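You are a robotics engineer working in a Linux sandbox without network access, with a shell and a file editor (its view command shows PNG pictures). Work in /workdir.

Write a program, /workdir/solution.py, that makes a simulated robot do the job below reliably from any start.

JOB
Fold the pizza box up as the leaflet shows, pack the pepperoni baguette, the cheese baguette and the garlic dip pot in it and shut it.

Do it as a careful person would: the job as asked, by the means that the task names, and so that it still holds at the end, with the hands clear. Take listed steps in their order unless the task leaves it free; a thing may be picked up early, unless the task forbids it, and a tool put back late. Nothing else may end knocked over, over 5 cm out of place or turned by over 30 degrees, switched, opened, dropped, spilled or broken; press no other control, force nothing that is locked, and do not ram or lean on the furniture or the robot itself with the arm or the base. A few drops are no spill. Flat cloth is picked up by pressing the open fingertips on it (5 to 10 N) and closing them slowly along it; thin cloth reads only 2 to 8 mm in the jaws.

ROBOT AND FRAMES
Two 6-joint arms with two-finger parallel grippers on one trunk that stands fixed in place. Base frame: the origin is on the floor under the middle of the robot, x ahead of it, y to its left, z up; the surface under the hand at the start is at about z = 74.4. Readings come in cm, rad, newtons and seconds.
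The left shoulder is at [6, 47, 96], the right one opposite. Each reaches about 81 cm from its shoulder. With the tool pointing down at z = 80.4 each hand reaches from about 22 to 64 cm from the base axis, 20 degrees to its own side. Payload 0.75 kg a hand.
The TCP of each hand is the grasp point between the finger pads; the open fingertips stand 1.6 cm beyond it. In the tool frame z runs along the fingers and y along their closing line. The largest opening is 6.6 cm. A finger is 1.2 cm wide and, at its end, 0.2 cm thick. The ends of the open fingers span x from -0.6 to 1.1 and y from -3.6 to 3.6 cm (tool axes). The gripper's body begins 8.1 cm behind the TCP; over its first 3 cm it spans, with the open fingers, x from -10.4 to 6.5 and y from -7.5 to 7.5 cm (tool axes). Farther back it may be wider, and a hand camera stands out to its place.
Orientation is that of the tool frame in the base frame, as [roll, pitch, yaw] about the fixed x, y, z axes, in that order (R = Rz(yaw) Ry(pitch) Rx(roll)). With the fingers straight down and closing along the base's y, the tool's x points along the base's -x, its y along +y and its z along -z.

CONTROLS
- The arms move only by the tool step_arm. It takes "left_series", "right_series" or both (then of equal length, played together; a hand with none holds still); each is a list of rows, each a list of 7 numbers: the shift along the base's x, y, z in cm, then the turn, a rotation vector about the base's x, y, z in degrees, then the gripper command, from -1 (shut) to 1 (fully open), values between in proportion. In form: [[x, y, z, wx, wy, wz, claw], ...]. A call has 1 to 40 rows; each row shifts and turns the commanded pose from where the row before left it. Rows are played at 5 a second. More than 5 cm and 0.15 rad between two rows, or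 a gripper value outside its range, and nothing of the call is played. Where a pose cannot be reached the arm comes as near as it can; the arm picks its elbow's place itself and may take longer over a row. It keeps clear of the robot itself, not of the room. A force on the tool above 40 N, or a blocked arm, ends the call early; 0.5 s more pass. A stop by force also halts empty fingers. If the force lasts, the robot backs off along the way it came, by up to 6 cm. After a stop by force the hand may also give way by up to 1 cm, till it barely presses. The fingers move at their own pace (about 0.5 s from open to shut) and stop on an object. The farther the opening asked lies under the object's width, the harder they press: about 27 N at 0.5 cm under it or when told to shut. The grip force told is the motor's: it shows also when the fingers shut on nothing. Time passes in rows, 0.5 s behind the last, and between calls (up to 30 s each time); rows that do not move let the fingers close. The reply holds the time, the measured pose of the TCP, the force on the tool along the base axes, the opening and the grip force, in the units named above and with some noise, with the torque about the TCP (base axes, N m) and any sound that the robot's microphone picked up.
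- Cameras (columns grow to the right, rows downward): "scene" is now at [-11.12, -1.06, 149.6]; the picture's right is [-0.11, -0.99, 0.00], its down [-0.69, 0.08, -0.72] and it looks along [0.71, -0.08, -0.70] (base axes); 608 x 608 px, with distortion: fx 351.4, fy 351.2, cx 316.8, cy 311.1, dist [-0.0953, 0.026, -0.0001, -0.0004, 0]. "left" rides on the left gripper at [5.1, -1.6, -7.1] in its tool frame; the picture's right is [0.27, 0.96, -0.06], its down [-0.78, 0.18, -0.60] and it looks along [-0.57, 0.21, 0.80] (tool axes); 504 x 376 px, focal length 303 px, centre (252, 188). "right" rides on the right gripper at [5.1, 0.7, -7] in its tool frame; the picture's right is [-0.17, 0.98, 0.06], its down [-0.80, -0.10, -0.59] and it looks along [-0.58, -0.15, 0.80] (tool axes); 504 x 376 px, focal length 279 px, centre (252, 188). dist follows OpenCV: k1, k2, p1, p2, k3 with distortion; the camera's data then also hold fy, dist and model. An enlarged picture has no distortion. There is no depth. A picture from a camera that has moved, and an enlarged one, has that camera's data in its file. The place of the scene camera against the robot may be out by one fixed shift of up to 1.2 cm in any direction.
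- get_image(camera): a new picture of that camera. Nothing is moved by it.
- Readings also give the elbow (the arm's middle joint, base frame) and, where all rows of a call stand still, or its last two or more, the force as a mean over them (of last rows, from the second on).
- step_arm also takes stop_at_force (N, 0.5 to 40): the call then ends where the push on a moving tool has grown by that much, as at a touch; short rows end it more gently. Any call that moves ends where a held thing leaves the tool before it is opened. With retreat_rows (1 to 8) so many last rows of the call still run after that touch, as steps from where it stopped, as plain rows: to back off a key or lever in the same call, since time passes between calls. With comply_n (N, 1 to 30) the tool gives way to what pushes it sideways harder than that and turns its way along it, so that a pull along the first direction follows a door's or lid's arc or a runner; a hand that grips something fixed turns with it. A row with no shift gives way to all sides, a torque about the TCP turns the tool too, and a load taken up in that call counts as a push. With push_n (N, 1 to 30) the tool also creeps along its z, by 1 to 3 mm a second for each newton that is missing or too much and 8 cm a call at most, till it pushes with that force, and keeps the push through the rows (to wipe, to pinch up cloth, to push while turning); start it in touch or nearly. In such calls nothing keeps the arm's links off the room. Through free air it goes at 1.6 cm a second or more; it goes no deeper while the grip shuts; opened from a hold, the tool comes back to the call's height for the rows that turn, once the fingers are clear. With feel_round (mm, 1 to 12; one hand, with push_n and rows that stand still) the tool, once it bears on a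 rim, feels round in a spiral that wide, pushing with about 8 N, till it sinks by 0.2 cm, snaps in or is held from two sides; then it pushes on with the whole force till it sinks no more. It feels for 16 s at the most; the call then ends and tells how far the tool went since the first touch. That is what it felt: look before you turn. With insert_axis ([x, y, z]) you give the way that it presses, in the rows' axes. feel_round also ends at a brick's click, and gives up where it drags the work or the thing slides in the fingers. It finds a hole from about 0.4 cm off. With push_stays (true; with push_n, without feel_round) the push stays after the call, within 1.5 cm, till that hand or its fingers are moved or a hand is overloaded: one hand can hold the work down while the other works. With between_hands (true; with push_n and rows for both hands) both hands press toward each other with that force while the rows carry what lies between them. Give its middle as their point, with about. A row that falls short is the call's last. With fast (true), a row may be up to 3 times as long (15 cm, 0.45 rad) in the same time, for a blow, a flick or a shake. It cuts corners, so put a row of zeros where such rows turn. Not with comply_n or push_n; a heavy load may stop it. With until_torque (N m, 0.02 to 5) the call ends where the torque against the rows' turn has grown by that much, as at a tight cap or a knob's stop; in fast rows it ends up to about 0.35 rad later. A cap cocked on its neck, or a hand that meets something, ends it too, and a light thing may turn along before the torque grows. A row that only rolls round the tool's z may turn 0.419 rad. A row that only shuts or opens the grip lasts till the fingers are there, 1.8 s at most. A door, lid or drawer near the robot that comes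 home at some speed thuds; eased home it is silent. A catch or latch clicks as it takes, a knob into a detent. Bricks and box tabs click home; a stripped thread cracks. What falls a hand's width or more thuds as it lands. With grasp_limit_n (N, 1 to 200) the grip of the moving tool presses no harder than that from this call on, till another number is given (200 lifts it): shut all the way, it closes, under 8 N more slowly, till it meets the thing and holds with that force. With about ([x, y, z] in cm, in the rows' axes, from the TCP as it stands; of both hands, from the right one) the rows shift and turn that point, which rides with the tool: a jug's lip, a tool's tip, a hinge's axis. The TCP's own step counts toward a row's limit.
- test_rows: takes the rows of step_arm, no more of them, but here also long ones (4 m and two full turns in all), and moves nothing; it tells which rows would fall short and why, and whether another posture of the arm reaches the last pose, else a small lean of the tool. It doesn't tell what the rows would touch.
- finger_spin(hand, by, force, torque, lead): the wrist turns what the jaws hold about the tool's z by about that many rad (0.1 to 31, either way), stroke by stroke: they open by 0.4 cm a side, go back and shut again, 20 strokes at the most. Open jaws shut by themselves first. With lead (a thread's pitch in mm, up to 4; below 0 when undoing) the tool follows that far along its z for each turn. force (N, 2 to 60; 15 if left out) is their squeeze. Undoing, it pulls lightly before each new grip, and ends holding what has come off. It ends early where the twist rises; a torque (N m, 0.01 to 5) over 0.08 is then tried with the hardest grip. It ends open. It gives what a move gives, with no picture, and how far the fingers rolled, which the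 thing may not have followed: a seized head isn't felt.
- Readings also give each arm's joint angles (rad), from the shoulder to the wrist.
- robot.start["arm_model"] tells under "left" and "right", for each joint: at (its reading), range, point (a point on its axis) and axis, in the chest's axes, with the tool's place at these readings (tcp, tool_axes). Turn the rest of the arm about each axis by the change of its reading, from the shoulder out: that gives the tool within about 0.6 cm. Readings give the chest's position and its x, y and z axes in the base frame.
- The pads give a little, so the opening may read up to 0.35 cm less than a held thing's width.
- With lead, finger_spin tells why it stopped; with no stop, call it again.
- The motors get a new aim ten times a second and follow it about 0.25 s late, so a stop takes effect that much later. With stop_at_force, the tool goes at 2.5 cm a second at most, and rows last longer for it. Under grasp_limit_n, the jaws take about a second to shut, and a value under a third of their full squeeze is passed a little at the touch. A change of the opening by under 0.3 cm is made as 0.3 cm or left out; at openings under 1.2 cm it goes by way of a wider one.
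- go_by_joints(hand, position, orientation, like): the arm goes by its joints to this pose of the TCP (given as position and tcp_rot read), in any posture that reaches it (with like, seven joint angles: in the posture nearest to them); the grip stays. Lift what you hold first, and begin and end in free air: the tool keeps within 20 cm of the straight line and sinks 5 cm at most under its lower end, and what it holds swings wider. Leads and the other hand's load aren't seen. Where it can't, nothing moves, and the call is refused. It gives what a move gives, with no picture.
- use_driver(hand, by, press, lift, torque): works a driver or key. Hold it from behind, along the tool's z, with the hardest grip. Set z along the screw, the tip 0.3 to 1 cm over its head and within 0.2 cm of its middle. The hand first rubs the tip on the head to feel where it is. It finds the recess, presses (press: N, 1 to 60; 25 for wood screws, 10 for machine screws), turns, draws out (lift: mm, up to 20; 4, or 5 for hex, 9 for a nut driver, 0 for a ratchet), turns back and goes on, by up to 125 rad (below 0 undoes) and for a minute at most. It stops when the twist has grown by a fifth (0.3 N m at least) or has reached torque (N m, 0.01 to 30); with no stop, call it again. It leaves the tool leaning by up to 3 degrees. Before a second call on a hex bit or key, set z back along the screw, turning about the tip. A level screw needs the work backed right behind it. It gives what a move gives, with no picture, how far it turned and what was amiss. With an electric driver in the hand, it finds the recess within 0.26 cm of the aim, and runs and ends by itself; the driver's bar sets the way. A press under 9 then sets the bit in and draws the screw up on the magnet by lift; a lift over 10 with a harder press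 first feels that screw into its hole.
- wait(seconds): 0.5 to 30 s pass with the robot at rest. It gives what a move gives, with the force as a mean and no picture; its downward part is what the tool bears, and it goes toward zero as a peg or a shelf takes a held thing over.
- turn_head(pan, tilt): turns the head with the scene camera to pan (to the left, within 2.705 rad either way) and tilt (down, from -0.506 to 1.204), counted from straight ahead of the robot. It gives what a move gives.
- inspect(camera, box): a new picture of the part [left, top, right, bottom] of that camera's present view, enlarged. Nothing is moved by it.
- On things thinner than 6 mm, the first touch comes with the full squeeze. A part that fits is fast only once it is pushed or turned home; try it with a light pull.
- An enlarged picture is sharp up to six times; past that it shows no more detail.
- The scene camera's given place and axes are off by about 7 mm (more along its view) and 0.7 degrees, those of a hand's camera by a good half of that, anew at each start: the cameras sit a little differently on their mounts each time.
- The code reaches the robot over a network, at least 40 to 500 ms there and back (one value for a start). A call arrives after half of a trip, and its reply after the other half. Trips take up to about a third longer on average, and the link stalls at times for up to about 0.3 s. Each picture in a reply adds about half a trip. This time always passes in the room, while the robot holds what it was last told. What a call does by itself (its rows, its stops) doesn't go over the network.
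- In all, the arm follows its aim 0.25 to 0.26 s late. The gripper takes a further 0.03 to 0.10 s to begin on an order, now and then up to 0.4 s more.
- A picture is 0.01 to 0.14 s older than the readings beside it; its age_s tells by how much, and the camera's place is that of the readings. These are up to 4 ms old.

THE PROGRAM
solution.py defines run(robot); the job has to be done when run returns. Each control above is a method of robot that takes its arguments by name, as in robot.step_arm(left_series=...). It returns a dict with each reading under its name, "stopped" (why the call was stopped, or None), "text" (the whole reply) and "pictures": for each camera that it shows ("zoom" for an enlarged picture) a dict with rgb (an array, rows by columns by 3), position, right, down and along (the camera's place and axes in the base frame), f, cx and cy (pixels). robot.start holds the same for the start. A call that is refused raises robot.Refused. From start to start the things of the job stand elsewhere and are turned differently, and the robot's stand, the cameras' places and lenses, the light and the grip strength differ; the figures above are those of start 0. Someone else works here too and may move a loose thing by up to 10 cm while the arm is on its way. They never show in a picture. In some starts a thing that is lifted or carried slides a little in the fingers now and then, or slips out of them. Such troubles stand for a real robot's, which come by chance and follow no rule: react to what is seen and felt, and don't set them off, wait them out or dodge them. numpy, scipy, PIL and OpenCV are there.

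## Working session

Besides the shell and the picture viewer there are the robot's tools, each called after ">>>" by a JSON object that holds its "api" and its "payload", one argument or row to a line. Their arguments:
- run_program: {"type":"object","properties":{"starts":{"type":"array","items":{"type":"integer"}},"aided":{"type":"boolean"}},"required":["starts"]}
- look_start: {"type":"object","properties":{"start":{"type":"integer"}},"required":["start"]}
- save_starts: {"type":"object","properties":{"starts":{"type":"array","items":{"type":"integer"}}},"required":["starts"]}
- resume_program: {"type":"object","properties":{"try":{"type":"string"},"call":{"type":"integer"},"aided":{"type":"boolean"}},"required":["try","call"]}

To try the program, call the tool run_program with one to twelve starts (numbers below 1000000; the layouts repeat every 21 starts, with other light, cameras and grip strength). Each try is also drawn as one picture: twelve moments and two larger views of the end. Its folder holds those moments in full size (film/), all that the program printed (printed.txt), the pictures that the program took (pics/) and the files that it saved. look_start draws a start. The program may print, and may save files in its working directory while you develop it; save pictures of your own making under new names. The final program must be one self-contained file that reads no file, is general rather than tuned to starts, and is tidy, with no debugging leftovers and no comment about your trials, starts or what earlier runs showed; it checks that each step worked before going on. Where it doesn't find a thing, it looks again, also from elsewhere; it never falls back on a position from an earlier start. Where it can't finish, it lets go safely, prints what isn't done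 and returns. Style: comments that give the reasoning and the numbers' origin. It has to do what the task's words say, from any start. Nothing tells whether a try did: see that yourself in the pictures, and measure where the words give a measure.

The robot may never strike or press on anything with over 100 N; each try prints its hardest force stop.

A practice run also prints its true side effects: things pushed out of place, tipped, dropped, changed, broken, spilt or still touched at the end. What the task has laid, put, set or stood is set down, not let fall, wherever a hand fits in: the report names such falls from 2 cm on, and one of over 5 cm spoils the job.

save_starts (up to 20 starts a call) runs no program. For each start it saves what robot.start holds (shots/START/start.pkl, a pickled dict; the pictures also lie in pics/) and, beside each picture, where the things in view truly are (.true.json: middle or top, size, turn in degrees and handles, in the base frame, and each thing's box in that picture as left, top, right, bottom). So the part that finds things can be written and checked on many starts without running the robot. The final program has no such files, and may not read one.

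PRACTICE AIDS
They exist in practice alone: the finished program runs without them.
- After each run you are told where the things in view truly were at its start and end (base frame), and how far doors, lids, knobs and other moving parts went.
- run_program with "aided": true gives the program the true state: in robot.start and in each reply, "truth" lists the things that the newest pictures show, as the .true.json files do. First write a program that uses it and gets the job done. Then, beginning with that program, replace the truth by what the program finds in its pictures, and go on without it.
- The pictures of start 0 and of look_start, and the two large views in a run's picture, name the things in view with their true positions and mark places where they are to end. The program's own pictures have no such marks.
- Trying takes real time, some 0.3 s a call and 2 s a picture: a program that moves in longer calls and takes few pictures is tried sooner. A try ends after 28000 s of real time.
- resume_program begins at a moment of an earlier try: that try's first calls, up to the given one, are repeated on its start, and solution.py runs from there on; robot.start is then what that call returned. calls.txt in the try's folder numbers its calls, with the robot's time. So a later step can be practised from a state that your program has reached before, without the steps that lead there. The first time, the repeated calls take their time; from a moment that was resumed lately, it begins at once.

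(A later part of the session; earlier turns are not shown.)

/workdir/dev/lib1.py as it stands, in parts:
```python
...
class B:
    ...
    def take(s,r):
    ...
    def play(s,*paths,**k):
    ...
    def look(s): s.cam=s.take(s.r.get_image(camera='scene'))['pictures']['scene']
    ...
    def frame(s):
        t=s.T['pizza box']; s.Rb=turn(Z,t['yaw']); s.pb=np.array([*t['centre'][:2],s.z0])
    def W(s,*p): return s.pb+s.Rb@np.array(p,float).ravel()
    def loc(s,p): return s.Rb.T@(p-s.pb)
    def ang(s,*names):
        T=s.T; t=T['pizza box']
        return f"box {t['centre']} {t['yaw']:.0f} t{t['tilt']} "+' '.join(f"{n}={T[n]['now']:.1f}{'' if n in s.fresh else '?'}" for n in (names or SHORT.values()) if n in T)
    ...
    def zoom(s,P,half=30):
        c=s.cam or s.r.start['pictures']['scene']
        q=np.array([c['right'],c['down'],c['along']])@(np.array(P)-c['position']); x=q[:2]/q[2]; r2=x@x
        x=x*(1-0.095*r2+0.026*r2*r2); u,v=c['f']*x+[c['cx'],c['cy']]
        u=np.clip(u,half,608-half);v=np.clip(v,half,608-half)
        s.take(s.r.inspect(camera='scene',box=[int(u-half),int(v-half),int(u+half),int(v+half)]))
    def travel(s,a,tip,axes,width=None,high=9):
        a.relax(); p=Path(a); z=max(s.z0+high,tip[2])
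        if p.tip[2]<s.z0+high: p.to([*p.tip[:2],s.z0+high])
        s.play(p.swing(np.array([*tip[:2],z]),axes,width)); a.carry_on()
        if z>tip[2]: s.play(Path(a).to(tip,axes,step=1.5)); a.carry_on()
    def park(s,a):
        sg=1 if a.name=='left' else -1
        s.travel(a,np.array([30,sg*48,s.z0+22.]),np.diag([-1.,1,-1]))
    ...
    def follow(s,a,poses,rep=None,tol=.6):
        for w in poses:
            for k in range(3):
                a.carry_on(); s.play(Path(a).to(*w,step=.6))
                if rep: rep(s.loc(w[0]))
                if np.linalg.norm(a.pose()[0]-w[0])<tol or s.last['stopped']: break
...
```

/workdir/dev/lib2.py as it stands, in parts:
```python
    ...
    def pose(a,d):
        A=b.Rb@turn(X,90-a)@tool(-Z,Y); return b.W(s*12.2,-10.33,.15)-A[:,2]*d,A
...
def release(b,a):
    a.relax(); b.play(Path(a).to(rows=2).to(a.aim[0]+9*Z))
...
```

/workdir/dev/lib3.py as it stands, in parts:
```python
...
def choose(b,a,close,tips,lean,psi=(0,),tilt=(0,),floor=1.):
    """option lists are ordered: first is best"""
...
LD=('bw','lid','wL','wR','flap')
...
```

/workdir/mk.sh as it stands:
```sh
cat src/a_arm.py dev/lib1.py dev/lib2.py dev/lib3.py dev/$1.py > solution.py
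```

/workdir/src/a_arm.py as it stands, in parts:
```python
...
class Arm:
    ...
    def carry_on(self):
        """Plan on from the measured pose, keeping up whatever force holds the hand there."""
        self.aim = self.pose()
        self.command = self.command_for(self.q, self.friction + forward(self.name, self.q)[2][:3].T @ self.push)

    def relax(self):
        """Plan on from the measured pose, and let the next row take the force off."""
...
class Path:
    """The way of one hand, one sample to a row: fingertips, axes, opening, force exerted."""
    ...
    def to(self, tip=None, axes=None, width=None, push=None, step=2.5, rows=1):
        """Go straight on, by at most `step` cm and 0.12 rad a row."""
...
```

```bash
cd /workdir && cat dev/lib3.py
```

```text
import itertools
BODY=np.array([[x,y,z] for z in (-9.6,-12.6) for x,y in ((2,7.5),(2,-7.5),(-2,7.5),(-2,-7.5),(-10.6,2),(-10.6,-2))]+[[6.3,2.5,-8],[6.3,-2.5,-8]])
def strain(b,a,tip,A,floor=1.):
    q=a.joints(tip,A); P=tip+BODY@A.T
    deck=np.minimum(21-P[:,0],87-P[:,2]).max()
    v=[(0.68-q[2])*10,(q[1]-1.17)*20,(0.35-q[4])*10,(q[4]-2.1)*10,(abs(q[3])-2.9)*10,(abs(q[5])-2.9)*10,deck,b.z0+floor-P[:,2].min(),
       np.linalg.norm(tip-A[:,2]*21.5-SHOULDER[a.name])-59]
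    return np.clip(v,0,None).sum()
def grip(b,close,lean=0,psi=0,tilt=0,flip=1):
    c=b.Rb@turn(Z,psi)@close
    return turn(np.cross(Z,c) if close[0] else np.cross(c,Z),tilt)@turn(c,lean)@tool(-Z,flip*c)
def choose(b,a,close,tips,lean,psi=(0,),tilt=(0,),floor=1.):
    """option lists are ordered: first is best"""
    best=None
    for l,p,t,f in itertools.product(lean,psi,tilt,(1,-1)):
        c=abs(l-lean[0])/40+abs(p-psi[0])/30+abs(t-tilt[0])/15
        if best and c>best[0]: continue
        A=grip(b,close,l,p,t,f); T=tips(A) if callable(tips) else tips
        s=max(strain(b,a,x,A,floor) for x in T); c+=3*s+.1*abs(a.joints(T[0],A)[5])
        if not best or c<best[0]: best=c,A,(l,p,t,f,round(s,2))
    print('  chose',a.name,best[2]); return best[1]
def fold_ear(b,a,s,e,gap=0,wait=0):
    n=('fe' if e<0 else 'be')+('R' if s>0 else 'L'); sn='s'+n[2]; b.frame()
    def rep(t): print(t,(b.Rb.T@a.force).round(0),b.Rb.T@(a.pose()[0]-a.aim[0]),a.opening,b.ang(n,sn))
    out=s*b.Rb[:,0]
    def at(A,u,v,z,w,f): return b.W(s*(10.17-u),e*(10.33-v),z)-f*np.sign(A[:,1]@out)*A[:,1]*w/2,A,w
    W=[(-2.2,-4.6,1.1),(0.5,-4.6,1.1),(2.6,-3.6,1.1),(3.9,-1.8,1.1),(4.2,0.3,1.1),(3.8,1.5,1.1)]
    A=choose(b,a,X,lambda A:[at(A,*w,5,1)[0] for w in W+[(*W[0][:2],7)]],[-e*l for l in (20,30,40)],[s*e*p for p in (0,10,20,30)])
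    b.travel(a,*at(A,*W[0][:2],7,5,1)); b.follow(a,[at(A,*W[0],5,1)]); a.carry_on(); p=Path(a)
    for w in W[1:3]: p.to(*at(A,*w,5,1),step=.7)
    b.play(p); rep('broke'); a.carry_on(); p=Path(a)
    for w in W[3:]: p.to(*at(A,*w,5,1),step=.7)
    b.play(p); rep('round'); a.relax()
    W=[(1.8,-4.6,2.4,6),(3.2,-2,2.4,6),(3.4,.5,2.4,6),(2.8,2.5,2.4,5.6),(1.5,3.6,2.4,3),(gap/2,3.8,2.4,gap)]
    b.play(Path(a).to(*at(A,3.6,-3,1.5,5,1),step=1.5).to(*at(A,3.6,-3,7,5,1))); rep('off')
    A=choose(b,a,X,lambda A:[at(A,*w,-1)[0] for w in W],[-e*l for l in (20,30,40,45)],[s*e*p for p in (0,10,20)],[-s*t for t in (0,5,10)])
    b.travel(a,*at(A,*W[0][:2],7,6,-1),high=6); b.follow(a,[at(A,*W[0],-1)]); a.carry_on(); p=Path(a); rep('down')
    for w in W[1:3]: p.to(*at(A,*w,-1),step=.8)
    b.play(p); rep('half'); a.carry_on(); p=Path(a)
    for w in W[3:]: p.to(*at(A,*w,-1),step=.8,rows=3)
    b.play(p.to(rows=1+5*wait)); rep('squeezed'); a.relax()
    b.play(Path(a).to(width=2.5,rows=2).to(a.aim[0]+5*Z)); b.take(b.r.wait(seconds=2)); rep('off')
def hold(b,a,x,y,f=16,lean=(35,30,40),w=4):
    b.frame(); sg=1 if a.name=='left' else -1
    A=choose(b,a,X,[b.W(x,y,.5)],[-sg*l for l in lean],(0,15*sg,30*sg))
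    b.travel(a,b.W(x,y,2),A,width=w,high=9); b.press(a,b.W(x,y,.5),f); b.rep(a,'hold','sL')
FW=('fw','top','in','sL','sR','feL','feR')
def raise_front(b,a):
    b.frame(); ey=b.Rb[:,1]
    def rep(t): print(t,(b.Rb.T@a.force).round(0),b.Rb.T@(a.pose()[0]-a.aim[0]),a.opening,b.ang(*FW))
    A0=choose(b,a,Y,[b.W(0,-20,3)],[0],[0],[35]); sg=np.sign(A0[:,1]@ey)
    def at(y,z,tilt,w=6,f=-1): A=turn(b.Rb[:,0],tilt-35)@A0; return b.W(0,y,z)-f*sg*A[:,1]*w/2,A,w
    print(b.Rb.T@A0[:,2])
    b.travel(a,*at(-22.3,1.5,35)); b.follow(a,[at(-20,.8,35)]); a.carry_on(); p=Path(a)
    for t,r,tilt in ((15,9.2,35),(30,8.8,30),(45,8.5,20)): p.to(*at(-10.66-r*np.cos(np.radians(t)),r*np.sin(np.radians(t)),tilt),step=.8)
    b.play(p); rep('45'); a.carry_on(); p=Path(a)
    for t,r,tilt in ((60,8.5,10),(75,8.7,0),(90,8.9,0)): p.to(*at(-10.66-r*np.cos(np.radians(t)),r*np.sin(np.radians(t)),tilt),step=.8)
    b.play(p); rep('90')
    for t in (20,40,60,80,100):
        a.carry_on(); t=np.radians(t); b.play(Path(a).to(*at(-10.5+4.2*np.sin(t),5.1+4.2*np.cos(t),0,3),push=4*(ey*np.cos(t)-Z*np.sin(t)),step=.5)); rep(round(np.degrees(t)))
    b.zoom(b.W(0,-10,3),60)
    a.relax(); b.play(Path(a).to(*at(-8,8,0,3),step=1).to(*at(-13,9,0,3),step=1).to(*at(-16,12,0,3))); rep('off')
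def roll_over(b,a):
    b.frame(); ey=b.Rb[:,1]
    def rep(t): print(t,(b.Rb.T@a.force).round(0),b.Rb.T@(a.pose()[0]-a.aim[0]),a.opening,b.ang(*FW))
    A0=choose(b,a,Y,[b.W(0,-20,3)],[0],[0],[35]); sg=np.sign(A0[:,1]@ey)
    def at(y,z,tilt,w=6,f=1): A=turn(b.Rb[:,0],tilt-35)@A0; return b.W(0,y,z)-f*sg*A[:,1]*w/2,A,w
    b.travel(a,*at(-17,6.5,20),high=12); p=Path(a)
    for y,z in ((-13,7),(-10,7.5),(-8,7.3)): p.to(*at(y,z,20),step=.8)
    b.play(p); rep('in')
    for y,z,t,w in ((-6.6,6.3,20,6),(-6.2,5.1,20,5.6),(-6.4,4,15,5),(-6.6,3,10,4.5),(-7.2,2,5,3.8),(-8,1.3,0,2.9),(-9.8,1.3,0,1),(-10.3,1.3,0,0)):
        a.carry_on(); b.play(Path(a).to(*at(y,z,t,w),push=-4*Z*(z>2.5),step=.5,rows=3)); rep((y,z))
    b.zoom(b.W(0,-10,3),60)
    a.relax(); b.play(Path(a).to(width=3,rows=3).to(a.aim[0]+8*Z)); rep('off')
def raise_front(b,a):
    b.frame(); ey=b.Rb[:,1]
    def rep(t): print(t,(b.Rb.T@a.force).round(0),b.Rb.T@(a.pose()[0]-a.aim[0]),a.opening,b.ang(*FW))
    A0=choose(b,a,Y,[b.W(0,-20,3)],[0],[0],[35]); sg=np.sign(A0[:,1]@ey)
    def at(y,z,tilt,w=6,f=-1): A=turn(b.Rb[:,0],tilt-35)@A0; return b.W(0,y,z)-f*sg*A[:,1]*w/2,A,w
    b.travel(a,*at(-22.3,1.5,35)); b.follow(a,[at(-20,.8,35)]); a.carry_on(); p=Path(a)
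    for t,r,tilt in ((15,9.2,35),(30,8.8,30),(45,8.5,25),(60,8,25),(75,7,25),(88,6,25)): p.to(*at(-10.66-r*np.cos(np.radians(t)),r*np.sin(np.radians(t)),tilt),step=.8)
    b.play(p); rep('90'); a.relax(); b.play(Path(a).to(*at(-17,5,25),step=1.2).to(*at(-20,12,25))); rep('off')
def roll_over(b,a,r=3.9):
    b.frame(); ey=b.Rb[:,1]
    def rep(t): print(t,(b.Rb.T@a.force).round(0),b.Rb.T@(a.pose()[0]-a.aim[0]),a.opening,b.ang(*FW))
    A0=choose(b,a,Y,[b.W(0,-20,3)],[0],[0],[35]); sg=np.sign(A0[:,1]@ey)
    def at(y,z,tilt,w=6,f=1): A=turn(b.Rb[:,0],tilt-35)@A0; return b.W(0,y,z)-f*sg*A[:,1]*w/2,A,w
    b.travel(a,*at(-20,5.5,25),high=12); p=Path(a)
    for t in np.radians([38,50,62,75,88]): p.to(*at(-11-8.6*np.cos(t),9*np.sin(t),25),step=.8)
    b.play(p); rep('in')
    for d in (15,30,50,70,90,110,130,150,165,180):
        t=np.radians(d); h=min(t/2,np.pi/2) if d>90 else t/2; h=min(t,np.pi/2)
        y=-10.66+.69*np.sin(h)+r*np.sin(t)-.25*np.cos(t); z=4.95+.69*np.cos(h)+r*np.cos(t)+.25*np.sin(t)
        tilt=np.interp(d,[90,150],[25,0]); w=6 if d<90 else (y+10.95)/np.cos(np.radians(tilt))
        a.carry_on(); b.play(Path(a).to(*at(y,z,tilt,w),push=5*(ey*max(np.cos(t),0)-Z*np.sin(t)),step=.5,rows=3)); rep(d)
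        if d==110: b.zoom(b.W(0,-10,3),60)
    b.play(Path(a).to(width=0,rows=4)); rep('shut')
    a.relax(); b.play(Path(a).to(width=3,rows=3).to(a.aim[0]+8*Z)); rep('off')
def chain(fw,top,inn,r,out=0):
    p=np.array([-10.66,.15]); t=0
    for a,l in ((fw,4.8),(top,.69),(inn,r)): t+=np.radians(a); p=p+l*np.array([-np.cos(t),np.sin(t)])
    return p-out*np.array([np.sin(t),np.cos(t)])
def front_tools(b,a):
    b.frame(); ey=b.Rb[:,1]
    def rep(t): print(t,(b.Rb.T@a.force).round(0),b.Rb.T@(a.pose()[0]-a.aim[0]),a.opening,b.ang(*FW)[10:])
    A0=choose(b,a,Y,[b.W(0,-20,3)],[0],[0],[35]); sg=np.sign(A0[:,1]@ey)
    def at(y,z,tilt,w=6,f=0): A=turn(b.Rb[:,0],tilt-35)@A0; return b.W(0,y,z)-f*sg*A[:,1]*w/2,A,w
    return rep,at,ey
def crease_front(b,a,wait=20):
    rep,at,ey=front_tools(b,a)
    b.travel(a,*at(-22.3,1.5,35,6,-1)); b.follow(a,[at(-20,.8,35,6,-1)]); a.carry_on(); p=Path(a)
    for t,r in ((15,9.2),(30,8.8),(42,8.5),(50,8.3)): p.to(*at(*chain(t,0,0,r-5.5),35,5,-1),step=.8)
    b.play(p.to(*at(*chain(53,0,0,2),37,1),rows=4)); rep('up')
    b.follow(a,[at(*chain(53,0,0,.45),37,1)],tol=.2); a.carry_on(); b.play(Path(a).to(width=0,rows=3)); rep('pinch')
    for fw,top,inn in ((40,10,35),(25,12,63),(12,14,94)):
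        a.carry_on(); b.play(Path(a).to(*at(*chain(fw,top,inn,.45),90-fw-top-inn,0),push=-4*Z,step=.4)); rep(fw)
    b.take(b.r.wait(seconds=wait)); b.zoom(b.W(0,-10,3),90); a.carry_on()
    b.play(Path(a).to(*at(*chain(35,8,77,.45),-30,0),push=0*Z,step=.5).to(*at(*chain(62,4,54,.45),-30,0),push=3*ey,step=.5)); rep('raised'); a.relax()
    b.play(Path(a).to(*at(*chain(32,4,54,.45),0,0),step=.7).to(width=3,rows=2).to(*at(*chain(32,4,54,6),0,3))); rep('off')
def roll_over(b,a,r=3.7):
    rep,at,ey=front_tools(b,a); b.look(); now=[b.T[n]['now'] for n in FW[:3]]; print(now)
    b.travel(a,*at(*chain(*now,r,1.5),25,6,1),high=11); p=Path(a).to(*at(*chain(*now,r,.4),25,6,1),step=.5)
    for s in ((50,8,62),(70,12,66),(84,14,70)): p.to(*at(*chain(*s,r,.3),25,6,1),push=3*ey-Z,step=.6)
    b.play(p); rep('in')
    for top,inn,tilt in ((18,78,25),(30,85,20),(45,88,12),(62,90,4),(76,90,0),(90,90,0)):
        y,z=chain(88,top,inn,r,.2); w=(y+10.95)/np.cos(np.radians(tilt))
        a.carry_on(); b.play(Path(a).to(*at(y,z,tilt,w,1),push=-6*Z*np.sin(np.radians(top+inn)),step=.5,rows=3)); rep(top+inn)
        if b.last['stopped']: break
    b.zoom(b.W(0,-10,3),60)
    b.play(Path(a).to(width=0,rows=4)); rep('shut')
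    a.relax(); b.play(Path(a).to(width=3,rows=3).to(a.aim[0]+8*Z)); rep('off')
def roll_over(b,a,r=3.7):
    rep,at,ey=front_tools(b,a); fw=b.T['fw']['now']
    b.travel(a,*at(-22,6,50,6.6,-1),high=11); b.follow(a,[at(-16,1.3,50,6.6,-1),at(*chain(fw-5,0,0,-1.5,.2),50,6.6,-1)],tol=.3); a.carry_on(); p=Path(a)
    for t in np.linspace(fw,80,8): p.to(*at(*chain(t,0,0,-1.5,.2),50,6.6,-1),push=5*(ey*np.sin(np.radians(t))+Z*np.cos(np.radians(t))),step=.6)
    b.play(p); rep('80'); o=chain(89,0,0,-1.5,.25)
    b.follow(a,[at(*o,52,4.9,-1)],tol=.15); rep('89')
    for top,inn in ((10,65),(15,76),(22,83),(35,87),(48,88),(62,90),(76,90),(90,90)):
        i=chain(89,top,inn,r,.2); d=i-[o[0],min(o[1],i[1])]; tilt=np.degrees(np.arctan2(d[1],d[0]))
        a.carry_on(); b.play(Path(a).to(*at(*i,tilt,np.hypot(*d),1),push=-6*Z*np.sin(np.radians(top+inn))*(inn>70)+ey*3*(inn<70),step=.5,rows=3)); rep(top+inn)
        if b.last['stopped']: break
    b.zoom(b.W(0,-10,3),60)
    b.play(Path(a).to(width=0,rows=4)); rep('shut')
    a.relax(); b.play(Path(a).to(width=3,rows=3).to(a.aim[0]+8*Z)); rep('off')
def crease_front(b,a,wait=30,d=.45):
    rep,at,ey=front_tools(b,a)
    b.travel(a,*at(-22.3,1.5,35,6,-1)); b.follow(a,[at(-20,.8,35,6,-1)]); a.carry_on(); p=Path(a)
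    for t,r in ((15,9.2),(30,8.8),(40,8.5)): p.to(*at(*chain(t,0,0,r-5.5),40,4,-1),step=.8)
    b.play(p.to(*at(*chain(42,0,0,2),48,1.3),rows=4)); rep('up')
    b.follow(a,[at(*chain(42,0,0,-.69-d),48,1.3)],tol=.15); a.carry_on(); b.play(Path(a).to(width=0,rows=3)); rep('pinch')
    for fw,top in ((42,30),(38,60),(25,100)):
        a.carry_on(); b.play(Path(a).to(*at(*chain(fw,top,0,-.69-d),90-fw-top,0),push=-2*Z,step=.4)); rep(fw)
    b.take(b.r.wait(seconds=wait)); b.zoom(b.W(0,-10,3),90); a.carry_on()
    b.play(Path(a).to(*at(*chain(22,58,0,-.69-d),10,0),push=0*Z,step=.7).to(width=3,rows=2).to(*at(*chain(22,58,0,6),10,3))); rep('off')
LD=('bw','lid','wL','wR','flap')
def crease_lid(b,a,presser,shift=-7):
    rep,at,ey=front_tools(b,a)
    b.travel(a,*at(-10.3,7,0,3.5)); b.follow(a,[at(-10.3,2.5,0,3.5)]); b.play(Path(a).to(width=0,rows=3)); a.carry_on()
    Q=turn(Z,10); b.play(Path(a).to(a.aim[0]+shift*Y,Q@a.aim[1],step=.8)); b.look(); b.frame(); print(b.ang(*LD))
    hold(b,presser,0,17.5,lean=(40,)); a.carry_on()
    hinge_up(b,a,presser,(0,15.44),-X,35,LD,share=.9,wait=2); let_go(b,a); print(b.ang(*LD))
def fold_wing(b,a,h,s,wait=10):
    n='wR' if s>0 else 'wL'; b.look(); b.frame(); ex,ey=b.Rb.T[:2]; o=s*ex
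    def rep(t): print(t,(b.Rb.T@a.force).round(0),b.Rb.T@(a.pose()[0]-a.aim[0]),b.ang('bw','lid',n)[4:])
    A=choose(b,a,Y,[b.W(s*13,33,1.5)],[0],[0],[-50]); sg=np.sign(A[:,1]@ey)
    def at(x,y,z): return b.W(s*x,y,z)-sg*A[:,1]*2.5,A,5
    b.travel(a,*at(13.4,36.5,1.5),high=11); b.follow(a,[at(13.4,32.8,.65)],tol=.2); rep('under')
    hold(b,h,s*3,24.5,lean=(45,),w=0); b.play(Path(h).to(push=h.push+3*o)); rep('held'); a.carry_on(); p=Path(a)
    for t in np.radians([30,40,50,58]): p.to(*at(10.4+3.5*np.cos(t),32.7,3.5*np.sin(t)-.9),push=5*(Z*np.cos(t)-o*np.sin(t)),step=.3)
    b.play(p); rep('lifted'); a.relax(); b.play(Path(a).to(*at(14.5,33,1.5),step=.6).to(*at(15,36,4))); rep('off')
    b.frame(); c=b.W(s*9.7,31,.15); A=choose(b,a,X,[c+o*2+Z*.5],[-35,-40,-45]); Lw=4; r=3.1
    def at(x,z,w=6): return c+(x-w/2)*o+z*Z,A,w
    b.travel(a,*at(Lw+.8,1.3),high=5); b.follow(a,[at(Lw-.2,.6)],tol=.25); a.carry_on(); p=Path(a).to(push=-5*o)
    for t in np.radians([29,36,43,50,57]): p.to(*at(Lw*np.cos(t),Lw*np.sin(t)-1.05))
    b.play(p.to(*at(0,r-.3,3),push=-6*o,step=.5)); rep('pushed')
    for t in (110,130,150,168):
        a.carry_on(); t=np.radians(t); b.play(Path(a).to(*at(r*np.cos(t),r*np.sin(t)+.2,2 if t<2 else 0),push=7*(Z*np.cos(t)-o*np.sin(t)),rows=3)); rep(round(np.degrees(t)))
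    b.take(b.r.wait(seconds=wait)); a.relax(); p=Path(a)
    for t in np.radians([150,125,100]): p.to(*at(r*np.cos(t),r*np.sin(t)+.3,3),step=.8)
    b.play(p.to(*at(1,3.5,3)).to(p.tip+5*Z)); release(b,h); rep('off')
def fold_flap(b,a,h,wait=30):
    b.look(); b.frame(); ex,ey=b.Rb.T[:2]
    def rep(t): print(t,(b.Rb.T@a.force).round(0),b.Rb.T@(a.pose()[0]-a.aim[0]),b.ang(*LD)[4:])
    A0=choose(b,a,Y,[b.W(0,38,1.5)],[0],[0],[-50]); sg=np.sign(A0[:,1]@ey); r=3.1
    def at(y,z,tilt,w=6): A=turn(ex,50-tilt)@A0; return b.W(0,35.74+y,z)-sg*A[:,1]*w/2,A,w
    b.travel(a,*at(7,1.5,50),high=11); b.follow(a,[at(2.8,.65,50)],tol=.2); rep('under')
    hold(b,h,0,25,lean=(45,),w=3); b.play(Path(h).to(push=h.push+3*ey)); rep('held'); a.carry_on(); p=Path(a)
    for t,tilt in ((25,45),(45,35),(65,25),(90,25)): t=np.radians(t); p.to(*at(r*np.cos(t),r*np.sin(t),tilt,3),push=6*(Z*np.cos(t)-ey*np.sin(t)),step=.4)
    b.play(p); rep('pushed')
    for t in (110,130,150,170):
        a.carry_on(); t=np.radians(t); b.play(Path(a).to(*at(r*np.cos(t),r*np.sin(t)+.2,25,2),push=7*(Z*np.cos(t)-ey*np.sin(t)),rows=3)); rep(round(np.degrees(t)))
    b.take(b.r.wait(seconds=wait)); a.relax(); p=Path(a)
    for t in np.radians([150,125,100]): p.to(*at(r*np.cos(t),r*np.sin(t)+.3,25,3),step=.8)
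    b.play(p.to(*at(1,3.5,25,3)).to(p.tip+5*Z)); release(b,h); rep('off')
def fold_wing(b,a,h,s,wait=4):
    n='wR' if s>0 else 'wL'; b.look(); b.frame(); ex,ey=b.Rb.T[:2]; o=s*ex
    def rep(t): print(t,(b.Rb.T@a.force).round(0),b.Rb.T@(a.pose()[0]-a.aim[0]),b.ang('lid',n)[4:])
    A=choose(b,a,Y,[b.W(s*13,33,1.5),b.W(s*7,33,1.5)],[0],[0],[-50,-45,-40]); sg=np.sign(A[:,1]@ey)
    def at(x,z,y=32.5): return b.W(s*(9.7+x),y,z)-sg*A[:,1]*2.5,A,5
    b.travel(a,*at(3.4,1.5,36.5),high=11); b.follow(a,[at(3.4,.65,32.3)],tol=.2); a.carry_on(); b.play(Path(a).to(*at(3.4,1.2,32.3),rows=2)); rep('under'); b.zoom(b.W(s*12,32,0),40)
    hold(b,h,s*2,26.5,lean=(45,),w=3); b.play(Path(h).to(push=h.push+3*o)); rep('held'); b.zoom(b.W(s*12,32,0),40)
    for d in (35,50,65,80,95,110,130,150,170):
        t=np.radians(d); r=np.interp(d,[90,130],[3.4,3.1]); k=np.interp(d,[90,125],[1,0])
        a.carry_on(); b.play(Path(a).to(*at(r*np.cos(t)+.15*np.sin(t)+.4*k+.4*(d<160),r*np.sin(t)+.3-1.2*k),push=6*(Z*np.cos(t)-o*np.sin(t)),rows=3)); rep(d)
    b.take(b.r.wait(seconds=wait)); a.relax(); p=Path(a)
    for t in np.radians([150,125,100]): p.to(*at(r*np.cos(t)+.5,r*np.sin(t)+.3),step=.8)
    b.play(p.to(*at(1.5,3.5)).to(p.tip+5*Z)); release(b,h); rep('off')
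def lidpt(bw,lid,r,out=0):
    p=np.array([10.65,.15]); t=0
    for a,l in ((bw,4.79),(lid,r)): t+=np.radians(a); p=p+l*np.array([np.cos(t),np.sin(t)])
    return p+out*np.array([np.sin(t),-np.cos(t)])
def shut(b,a,h):
    b.look(); b.frame(); ex,ey=b.Rb.T[:2]
    def rep(t): print(t,(b.Rb.T@a.force).round(0),b.Rb.T@(a.pose()[0]-a.aim[0]),b.ang(*LD,'beL')[4:])
    A=choose(b,h,X,[b.W(-10.2,2,3.2)],[30]); b.travel(h,b.W(-10.2,2,7),A,width=3); b.follow(h,[(b.W(-10.2,2,3.2),A)]); b.play(Path(h).to(width=0,rows=4).to(push=-4*Z))
    A0=choose(b,a,Y,[b.W(0,35,1.5),b.W(0,-5,6)],[0],[0],[-50]); sg=np.sign(A0[:,1]@ey)
    def at(y,z,tilt,w=6): A=turn(ex,50-tilt)@A0; return b.W(-2,y,z)-sg*A[:,1]*w/2,A,w
    b.travel(a,*at(39,1.5,50,6.6),high=11); b.follow(a,[at(34.8,.65,50,6.6)],tol=.2); rep('under')
    for s in ((15,8,19,55,6.6),(30,12,18.5,55,6.6),(50,15,18,55,6.6),(70,18,15,50,3),(85,25,15,45,0),(90,40,15,35,0)):
        a.carry_on(); b.play(Path(a).to(*at(*lidpt(*s[:3],.3),*s[3:]),step=1.5)); rep(s[:2])
    h.relax(); let_go(b,h); b.park(h); b.look()
    for l in (55,68,76,82,87,90,93):
        a.carry_on(); b.play(Path(a).to(*at(*lidpt(90,l,15,.3),35,0),step=1)); rep(l)
    b.take(b.r.wait(seconds=30)); a.relax(); b.play(Path(a).to(a.aim[0]+10*Z,step=.5)); rep('off')
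```

```bash
cd /workdir && for i in 23 24 27 28 29 30 31 32 33; do echo "--- e$i"; cat dev/e$i.py; done; ls runs/047_start0 runs/047_start0/pics runs/047_start0/film; cat runs/047_start0/printed.txt
```

```text
--- e23
def run(robot):
    b=B(robot,0,74.38); b.look(); b.frame(); L,R=b.L,b.R
    for s in (-1,1): fold_ear(b,R,s,-1,gap=.8)
    release(b,L); b.park(L); hold(b,R,0,-3,lean=30)
    for s in (-1,1): fold_ear(b,L,s,1)
    release(b,R); b.park(R); b.park(L); b.look(); print(b.ang()); b.zoom(b.pb,90); b.look()
--- e24
def run(robot):
    b=B(robot,0,74.38); b.look(); b.frame(); L,R=b.L,b.R
    press_at(b,R,0,-12.4,turn(X,30)@tool(-Z,-X))
    pinch_wall(b,L,-1,5,lean=40); hinge_up(b,L,R,(0,-10.66),X,35,FW+('bw','lid'),share=.8); let_go(b,L)
    hold(b,L,0,2); b.look()
    raise_front(b,R); b.look(); roll_over(b,R)
    release(b,L); b.park(R); b.park(L); b.look(); print(b.ang()); b.zoom(b.pb,90); b.look()
--- e27
def run(robot):
    b=B(robot,0,74.38); b.look(); b.frame(); L,R=b.L,b.R
    roll_over(b,R)
    release(b,L); b.park(R); b.park(L); b.look(); print(b.ang()); b.zoom(b.pb,90); b.look()
--- e28
def run(robot):
    b=B(robot,0,74.38); b.look(); b.frame(); L,R=b.L,b.R
    rep,at,ey=front_tools(b,R); R.width=0
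    b.play(Path(R).to(*at(-10.35,2,0,0),step=.2)); rep('up')
    for z in (1.7,1.4,1.1,.8):
        R.carry_on(); b.play(Path(R).to(*at(-10.35,z,0,0),push=-10*Z,step=.2)); rep(z); print(b.last['text'][-150:])
    b.take(robot.wait(seconds=30)); rep('waited'); R.relax()
    for k in range(2):
        b.play(Path(R).to(width=1.6,rows=2).to(*at(-10.1,2.6,0,1.6),step=.4).to(*at(-10.35,2.6,0,0),rows=3)); rep('up')
        R.carry_on(); b.play(Path(R).to(*at(-10.35,.9,0,0),push=-10*Z,step=.2)); rep('down'); R.relax()
    b.play(Path(R).to(width=1.4,rows=2).to(R.aim[0]+5*b.Rb[:,0]+.3*Z,step=.8).to(width=0,rows=3)); rep('moved')
    release(b,L); A=choose(b,L,X,[b.W(-7,-10.1,5)],[-40],[15])
    b.travel(L,b.W(-7,-10.1,7),A,width=0,high=9); b.look(); b.follow(L,[(b.W(-7,-10.1,5.7),A)],tol=.2)
    for f in (4,8,12,16,20):
        b.reaim(L); b.play(Path(L).to(push=-f*Z,rows=2)); b.rep(L,f,*FW[:3])
    b.zoom(b.W(0,-10,3),70); release(b,L); R.relax(); b.play(Path(R).to(width=3,rows=3).to(R.aim[0]+8*Z)); rep('off')
    b.park(R); b.park(L); b.look(); print(b.ang()); b.zoom(b.pb,90); b.look()
--- e29
def run(robot):
    b=B(robot,0,74.38); b.look(); b.frame(); L,R=b.L,b.R
    pinch_wall(b,R,1,-6); b.play(Path(R).to(R.aim[0]-.3*b.Rb[:,0])); b.play(Path(R).to(width=3,rows=3).to(R.aim[0]+6*Z))
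    crease_front(b,R); b.look(); roll_over(b,R)
    release(b,L); b.park(R); b.park(L); b.look(); print(b.ang()); b.zoom(b.pb,90); b.look()
--- e30
def run(robot):
    b=B(robot,0,74.38); b.look(); b.frame(); L,R=b.L,b.R
    rep,at,ey=front_tools(b,R); b.play(Path(L).to(push=-6*Z,rows=2)); b.reaim(L); b.play(Path(L).to(push=-16*Z,rows=2))
    R.carry_on(); b.follow(R,[at(-10.95,.9,0,3.2,-1)],tol=.15); rep('low')
    R.carry_on(); b.play(Path(R).to(*at(-9.9,.9,0,0),rows=4)); rep('shut')
    for y,z,t in ((-10.1,.9,0),(-10.3,.9,0),(-10.35,1,5),(-10.35,1.1,10),(-10.35,.8,0),(-10.35,.7,-5)):
        R.carry_on(); b.play(Path(R).to(*at(y,z,t,0),rows=3)); rep((y,z,t))
    b.zoom(b.W(0,-10,3),70); R.relax(); b.play(Path(R).to(width=3,rows=3).to(R.aim[0]+8*Z)); rep('off'); release(b,L)
    b.park(R); b.park(L); b.look(); print(b.ang()); b.zoom(b.pb,90); b.look()
--- e31
def run(robot):
    b=B(robot,0,74.38); b.look(); b.frame(); L,R=b.L,b.R
    crease_lid(b,R,L)
    for s in (-1,1): fold_wing(b,L,R,s)
    fold_flap(b,L,R)
    b.park(R); b.park(L); b.look(); print(b.ang()); b.zoom(b.W(0,12,0),120); b.look()
--- e32
def run(robot):
    b=B(robot,0,74.38); b.look(); b.frame(); L,R=b.L,b.R
    for s in (1,-1): fold_wing(b,L,R,s)
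    fold_flap(b,L,R)
    b.park(R); b.park(L); b.look(); print(b.ang()); b.zoom(b.W(0,12,0),120); b.look()
--- e33
def run(robot):
    b=B(robot,0,74.38); b.look(); b.frame(); L,R=b.L,b.R
    shut(b,L,R)
    b.park(L); b.look(); print(b.ang()); b.zoom(b.W(0,0,3),90); b.look()
runs/047_start0:
calls.txt
film
film.png
jl.pkl
pics
printed.txt
solution.py

runs/047_start0/film:
00_657s.png
01_692s.png
02_730s.png
03_771s.png
04_814s.png
05_824s.png
06_825s.png
07_867s.png
08_916s.png
09_922s.png
10_924s.png
11_924s.png

runs/047_start0/pics:
369_scene.json
369_scene.png
370_scene.json
370_scene.png
371_scene.json
371_scene.png
387_scene.json
387_scene.png
399_scene.json
399_scene.png
400_zoom.json
400_zoom.png
401_scene.json
401_scene.png
  chose right (30, 0, 0, 1, np.float64(0.0))
  chose left (0, 0, -50, 1, np.float64(13.75))
under [-7.  3.  6.] [ 0.04  0.03 -0.06] [41.0, -16.9, 74.5] -2 t0 bw=1.9 lid=2.2 wL=100.9 wR=101.3 flap=103.6 beL=92.5
(15, 8) [ 1.  0. -9.] [-0.01  0.02 -0.19] [41.0, -16.9, 74.5] -2 t0 bw=11.5 lid=11.8 wL=100.9 wR=101.3 flap=103.6 beL=92.5
(30, 12) [ 2.  0. -9.] [ 0.16  0.1  -0.28] [41.0, -16.9, 74.5] -2 t0 bw=22.4 lid=19.9 wL=100.9 wR=101.3 flap=103.6 beL=92.5
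(50, 15) [-10.   8.  -1.] [ 0.23  0.05 -0.12] [41.0, -16.9, 74.5] -2 t0 bw=43.0 lid=22.6 wL=100.9 wR=101.3 flap=103.6 beL=92.5
(70, 18) [-10.  12.   7.] [0.34 0.04 0.82] [41.0, -16.9, 74.5] -2 t0 bw=65.5 lid=22.3 wL=100.9 wR=101.3 flap=140.6 beL=92.5
(85, 25) [-11.  15.  18.] [ 0.41 -0.22  2.76] [41.0, -16.9, 74.5] -2 t0 bw=90.7 lid=11.2 wL=100.9 wR=101.3 flap=138.3 beL=93.5
STOP stopped in row 5 (left hand): the force on the tool passed its limit at 40 N (the readings are from after the stop); the commanded pose is now the mea
(90, 40) [-11.  14.   2.] [0. 0. 0.] [41.1, -16.9, 74.5] -2 t0 bw=90.6 lid=22.6 wL=108.1 wR=101.3 flap=124.2 beL=93.6
55 [-8. 13.  1.] [-1.59  2.35 -0.96] [40.8, -17.5, 74.5] -2 t0 bw=90.1 lid=48.8 wL=100.8 wR=101.2 flap=103.8 beL=93.7
68 [-4.  8.  4.] [-2.03  3.11  0.12] [40.8, -17.9, 74.5] -2 t0 bw=90.6 lid=56.9 wL=100.8 wR=101.2 flap=103.7 beL=93.7
76 [-0.  2.  4.] [-2.4   3.43 -0.1 ] [40.7, -18.2, 74.5] -1 t0 bw=90.6 lid=67.5 wL=100.8 wR=101.2 flap=103.6 beL=93.7
  ! left hand out of reach, approached as far as the arm can row 3 (row 3: joint 2 at its end (1 is at the shoulder); short by 0.4 cm and 0.0 rad)
STOP left hand out of reach, approached as far as the arm can
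82 [ 6. -7.  2.] [0. 0. 0.] [40.7, -18.4, 74.5] -1 t0 bw=90.6 lid=74.6 wL=100.8 wR=101.2 flap=103.5 beL=93.7
  ! left hand out of reach, approached as far as the arm can row 5 (row 5: joint 2 at its end (1 is at the shoulder); short by 0.4 cm and 0.0 rad)
STOP left hand out of reach, approached as far as the arm can
87 [-11.  19.   4.] [0. 0. 0.] [40.7, -18.4, 74.5] -1 t0 bw=90.6 lid=81.3 wL=100.8 wR=101.2 flap=103.4 beL=93.7
  ! left hand out of reach, approached as far as the arm can row 1 (row 1: joint 2 at its end (1 is at the shoulder); short by 0.3 cm and 0.0 rad)
STOP left hand out of reach, approached as far as the arm can
90 [ 6. -8.  3.] [0. 0. 0.] [40.7, -18.4, 74.5] -1 t0 bw=90.6 lid=81.9 wL=100.8 wR=101.2 flap=103.4 beL=93.7
  ! left hand out of reach, approached as far as the arm can row 2 (row 2: joint 2 at its end (1 is at the shoulder); short by 0.4 cm and 0.0 rad)
STOP left hand out of reach, approached as far as the arm can
93 [  8. -11.   1.] [0. 0. 0.] [40.7, -18.4, 74.5] -1 t0 bw=90.6 lid=84.8 wL=100.8 wR=101.2 flap=103.4 beL=93.7
off [ 4. -4. -6.] [-0.27  0.68 -0.31] [40.7, -19.0, 74.5] 0 t0 bw=73.5 lid=58.4 wL=100.7 wR=101.2 flap=103.3 beL=88.8
box [40.7, -19.0, 74.5] 0 t0 sL=90.8 sR=90.9 beL=88.7 beR=89.3? fw=89.5 top=82.6 in=96.5 bw=73.5? lid=53.2 wL=100.7 wR=101.2 flap=103.3
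```

View /workdir/runs/047_start0/film.png

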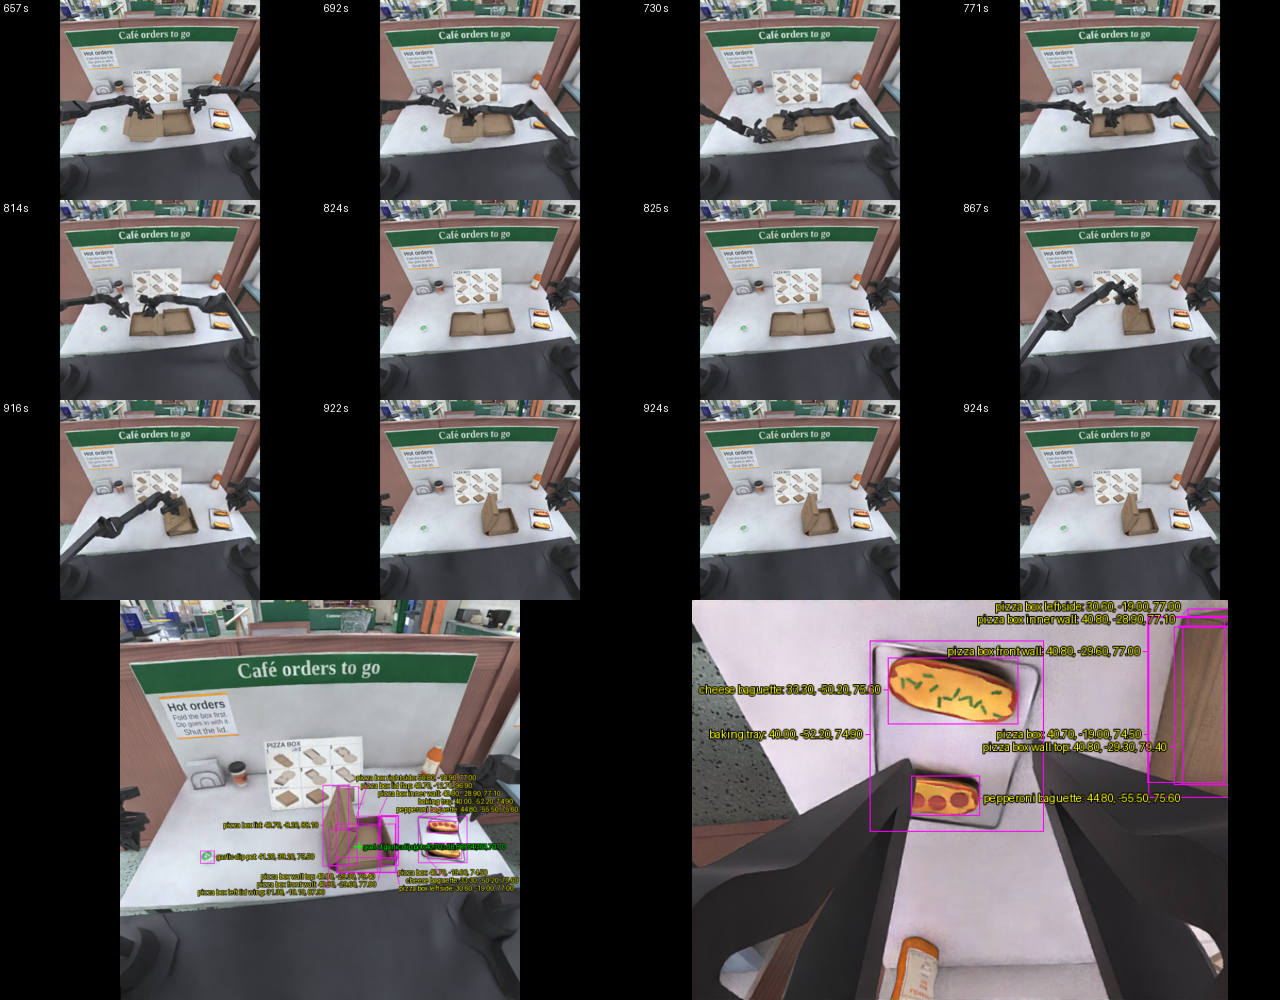

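View /workdir/runs/047_start0/pics/400_zoom.png

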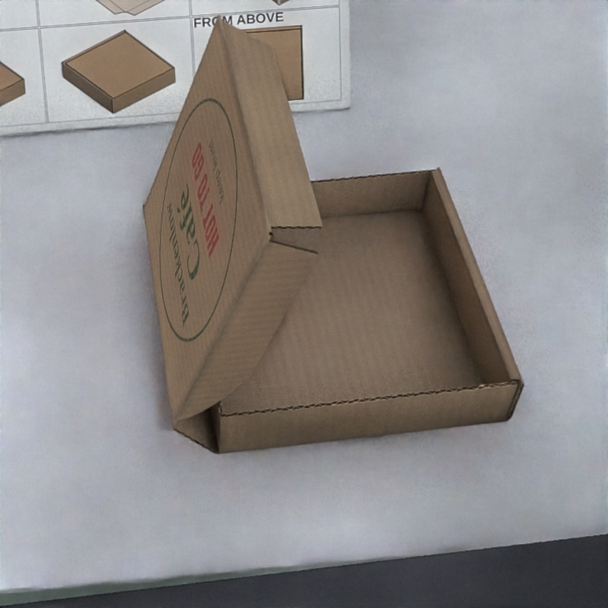

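```bash
cd /workdir && tail -40 runs/047_start0/calls.txt | cut -c1-150
```

```text
304 777.4 s step_arm
305 808.4 s wait
306 811.2 s step_arm
307 813.5 s step_arm
308 818.6 s step_arm
309 822.0 s step_arm
310 822.5 s get_image
311 823.1 s inspect
312 823.9 s get_image
313 824.6 s get_image
314 825.2 s get_image
315 830.2 s step_arm
316 831.6 s step_arm
317 834.0 s step_arm
318 837.1 s step_arm
319 841.0 s step_arm
320 843.0 s step_arm
321 845.5 s step_arm
322 847.7 s step_arm
323 849.9 s step_arm
324 852.4 s step_arm
325 855.1 s step_arm
326 857.2 s step_arm
327 859.1 s step_arm
328 861.7 s step_arm
329 866.5 s step_arm
330 866.9 s get_image
331 870.1 s step_arm
332 872.1 s step_arm
333 874.0 s step_arm
334 875.6 s step_arm
335 877.6 s step_arm
336 878.9 s step_arm
337 880.2 s step_arm
338 911.2 s wait
339 916.1 s step_arm
340 921.7 s step_arm
341 922.2 s get_image
342 922.9 s inspect
343 923.6 s get_image
```

```bash
cd /workdir && cat > dev/e34.py <<'E'
def run(robot):
    b=B(robot,0,74.38); b.look(); b.frame(); L,R=b.L,b.R
    def rep(t): print(t,(b.Rb.T@R.force).round(0),b.loc(R.pose()[0]),b.ang(*LD,'beL','fw')[4:])
    A=choose(b,R,X,[b.W(0,-8.5,6)],[40]); b.travel(R,b.W(0,-8.5,10),A,width=4,high=13)
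    b.follow(R,[(b.W(0,-8.5,7),A)]); rep('on'); release(b,L); b.park(L); b.look()
    for z in (6.5,6,5.6,5.3,5,4.7,4.4):
        R.carry_on(); b.play(Path(R).to(b.W(0,-8.5,z),push=-4*Z,rows=3)); rep(z)
    b.zoom(b.W(0,0,3),90); b.take(robot.wait(seconds=5)); R.relax()
    for z in (5,5.5,6,7,9,13,20):
        b.play(Path(R).to(b.W(0,-8.5,z),rows=3)); rep(z)
    b.park(R); b.look(); b.take(robot.wait(seconds=30)); print(b.ang()); b.zoom(b.W(0,0,3),90); b.look()
E
sh mk.sh e34
```

```text
(no output)
```

>>> {"api": "resume_program", "payload": {
  "try": "047_start0",
  "call": 337,
  "aided": true
}}

```text
start 0: the program ran to its end; ended at 963 s after 28 calls; force stops 1, the hardest at 40 N; side effects: none; picture: runs/048_start0/film.png
truly, at the start (base frame, cm): pizza box middle [41.9, -10.1, 74.5], turned -8.0 degrees; pepperoni baguette middle [44.8, -55.5, 75.6], turned -104.0 degrees; pizza box inside top [41.9, -10.0, 74.7], turned -8.0 degrees; cheese baguette middle [33.3, -50.2, 75.6], turned -112.0 degrees; garlic dip pot middle [41.2, 39.2, 75.5], turned -126.0 degrees; pizza box left back ear middle [31.2, 4.5, 74.5], turned to 0.0 degrees (shut 90.0, open 0.0); pizza box left side middle [29.4, -8.4, 74.5], turned to 0.0 degrees (shut 90.0, open 0.0); pizza box back wall middle [43.6, 2.8, 74.5], turned to -0.0 degrees (shut 90.0, open 0.0); pizza box left lid wing middle [33.9, 17.1, 74.5], turned to 0.0 degrees (shut 90.0, open 0.0); pizza box inner wall middle [39.3, -28.5, 74.5], turned to 0.0 degrees (shut 90.0, open 0.0); pizza box wall top middle [39.7, -25.8, 74.5], turned to 0.0 degrees (shut 90.0, open 0.0); baking tray middle [40.0, -52.2, 74.9], turned 73.0 degrees; pizza box front wall middle [40.1, -23.1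, 74.5], turned to -0.0 degrees (shut 90.0, open 0.0); pizza box lid middle [45.3, 15.2, 74.5], turned to 0.0 degrees (shut 90.0, open 0.0); pizza box left front ear middle [27.6, -21.6, 74.5], turned to -0.0 degrees (shut 90.0, open 0.0); pizza box right back ear middle [56.0, 1.1, 74.5], turned to 0.0 degrees (shut 90.0, open 0.0)
truly, at the end (base frame, cm): pizza box middle [40.7, -18.4, 74.5], turned -1.0 degrees; pepperoni baguette middle [44.8, -55.5, 75.6], turned -104.0 degrees; cheese baguette middle [33.3, -50.2, 75.6], turned -112.0 degrees; garlic dip pot middle [41.2, 39.2, 75.5], turned -126.0 degrees; baking tray middle [40.0, -52.2, 74.9], turned 73.0 degrees; pizza box lid flap middle [40.7, -24.4, 89.1], turned to 103.3 degrees (shut 90.0, open 0.0); pizza box wall top middle [40.6, -28.7, 79.4], turned to 82.8 degrees (shut 90.0, open 0.0); pizza box front wall middle [40.6, -29.1, 77.0], turned to 89.5 degrees (shut 90.0, open 0.0); pizza box inner wall middle [40.6, -28.3, 77.1], turned to 96.2 degrees (shut 90.0, open 0.0); pizza box left lid wing middle [31.4, -16.6, 83.8], turned to 100.8 degrees (shut 90.0, open 0.0); pizza box left side middle [30.6, -18.2, 77.0], turned to 90.8 degrees (shut 90.0, open 0.0); pizza box lid middle [40.8, -15.4, 85.1], turned to 62.7 degrees (shut 90.0, open 0.0); pizza box right lid wing middle [50.1, -16.8, 83.8], turned to 101.2 degrees (shut 90.0, open 0.0)
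truly, parts that move: pizza box left back ear turns from 90 (shut) to 0 (open) degrees: 0 at the start, 0 to 93.7 on the way, 89.2 at the end; pizza box left side turns from 90 (shut) to 0 (open) degrees: 0 at the start, 0 to 90.8 on the way, 90.8 at the end; pizza box back wall turns from 90 (shut) to 0 (open) degrees: -0 at the start, -0 to 90.7 on the way, 82.2 at the end; pizza box left lid wing turns from 90 (shut) to 0 (open) degrees: 0 at the start, 0 to 108.1 on the way, 100.8 at the end; pizza box inner wall turns from 90 (shut) to 0 (open) degrees: 0 at the start, 0 to 96.5 on the way, 96.2 at the end; pizza box wall top turns from 90 (shut) to 0 (open) degrees: 0 at the start, 0 to 82.8 on the way, 82.8 at the end; pizza box front wall turns from 90 (shut) to 0 (open) degrees: -0 at the start, -0 to 89.6 on the way, 89.5 at the end; pizza box lid turns from 90 (shut) to 0 (open) degrees: 0 at the start, 0 to 91.8 on the way, 62.7 at the end
  ! left hand out of reach, approached as far as the arm can row 2 (row 2: joint 2 at its end (1 is at the shoulder); short by 0.4 cm and 0.0 rad)
  chose right (40, 0, 0, 1, np.float64(0.0))
on [ 2. -1.  4.] [ 0.01 -8.54  6.99] [40.7, -18.4, 74.5] -1 t0 bw=90.6 lid=85.1 wL=100.8 wR=101.2? flap=103.4? beL=93.7? fw=89.5
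6.5 [ 1. -0.  5.] [-0.46 -8.7   6.02] [40.7, -18.4, 74.5] -1 t0 bw=90.6 lid=88.1 wL=100.8 wR=101.2? flap=103.4? beL=93.7? fw=89.5
6 [-8. -1.  4.] [ 0.1  -8.58  5.95] [40.7, -18.4, 74.5] -1 t0 bw=90.4 lid=88.4 wL=100.8 wR=101.2? flap=103.4? beL=93.7? fw=89.5
5.6 [ 2. -1.  5.] [ 0.04 -8.55  5.61] [40.7, -18.4, 74.5] -1 t0 bw=90.4 lid=89.4 wL=100.8 wR=101.2? flap=103.4? beL=93.7? fw=89.5
5.3 [ 2. -0.  3.] [-0.02 -8.52  5.3 ] [40.7, -18.4, 74.5] -1 t0 bw=90.4 lid=90.3 wL=100.8 wR=101.2? flap=103.4? beL=93.7? fw=89.5
5 [-8. -1.  4.] [-0.15 -8.47  4.95] [40.7, -18.4, 74.5] -1 t0 bw=90.4 lid=91.5 wL=100.8 wR=101.2? flap=103.4? beL=93.7? fw=89.5
4.7 [-7. -2.  4.] [ 0.14 -8.4   4.86] [40.7, -18.4, 74.5] -1 t0 bw=90.3 lid=91.7 wL=100.8 wR=101.2? flap=103.4? beL=93.7? fw=89.5
4.4 [ 1. -0. 12.] [ 0.21 -8.42  4.82] [40.7, -18.4, 74.5] -1 t0 bw=90.3 lid=91.8 wL=100.8 wR=101.2? flap=103.4? beL=93.7? fw=89.6
5 [10.  3. -7.] [ 0.39 -8.55  5.37] [40.7, -18.4, 74.5] -1 t0 bw=89.5 lid=91.1 wL=100.8 wR=101.2 flap=103.3 beL=93.7 fw=89.5
5.5 [ 8.  2. -8.] [ 0.29 -8.6   5.79] [40.7, -18.4, 74.5] -1 t0 bw=89.2 lid=90.1 wL=100.8 wR=101.2 flap=103.3 beL=93.7 fw=89.5
6 [ 2.  1. -8.] [ 0.18 -8.6   6.31] [40.7, -18.4, 74.5] -1 t0 bw=88.5 lid=89.4 wL=100.8 wR=101.2 flap=103.3 beL=93.7 fw=89.5
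7 [ 1.  2. -9.] [ 0.44 -8.59  7.34] [40.7, -18.4, 74.5] -1 t0 bw=87.2 lid=87.7 wL=100.8 wR=101.2 flap=103.3 beL=92.4 fw=89.5
9 [ 2.  1. -7.] [ 0.51 -8.69  9.35] [40.7, -18.4, 74.5] -1 t0 bw=86.5 lid=82.1 wL=100.8 wR=101.2 flap=103.3 beL=91.6 fw=89.5
13 [ 0. -0. -9.] [ 0.51 -8.63 13.27] [40.7, -18.4, 74.5] -1 t0 bw=82.2 lid=62.7 wL=100.8 wR=101.2 flap=103.3 beL=89.2 fw=89.5
20 [ 2.  1. -7.] [ 0.56 -8.61 20.16] [40.7, -18.4, 74.5] -1 t0 bw=82.2 lid=62.7 wL=100.8 wR=101.2 flap=103.3 beL=89.2 fw=89.5
box [40.7, -18.4, 74.5] -1 t0 sL=90.8 sR=90.9 beL=89.2? beR=92.4? fw=89.5 top=82.8 in=96.2 bw=82.2? lid=62.7 wL=100.8 wR=101.2 flap=103.3
```

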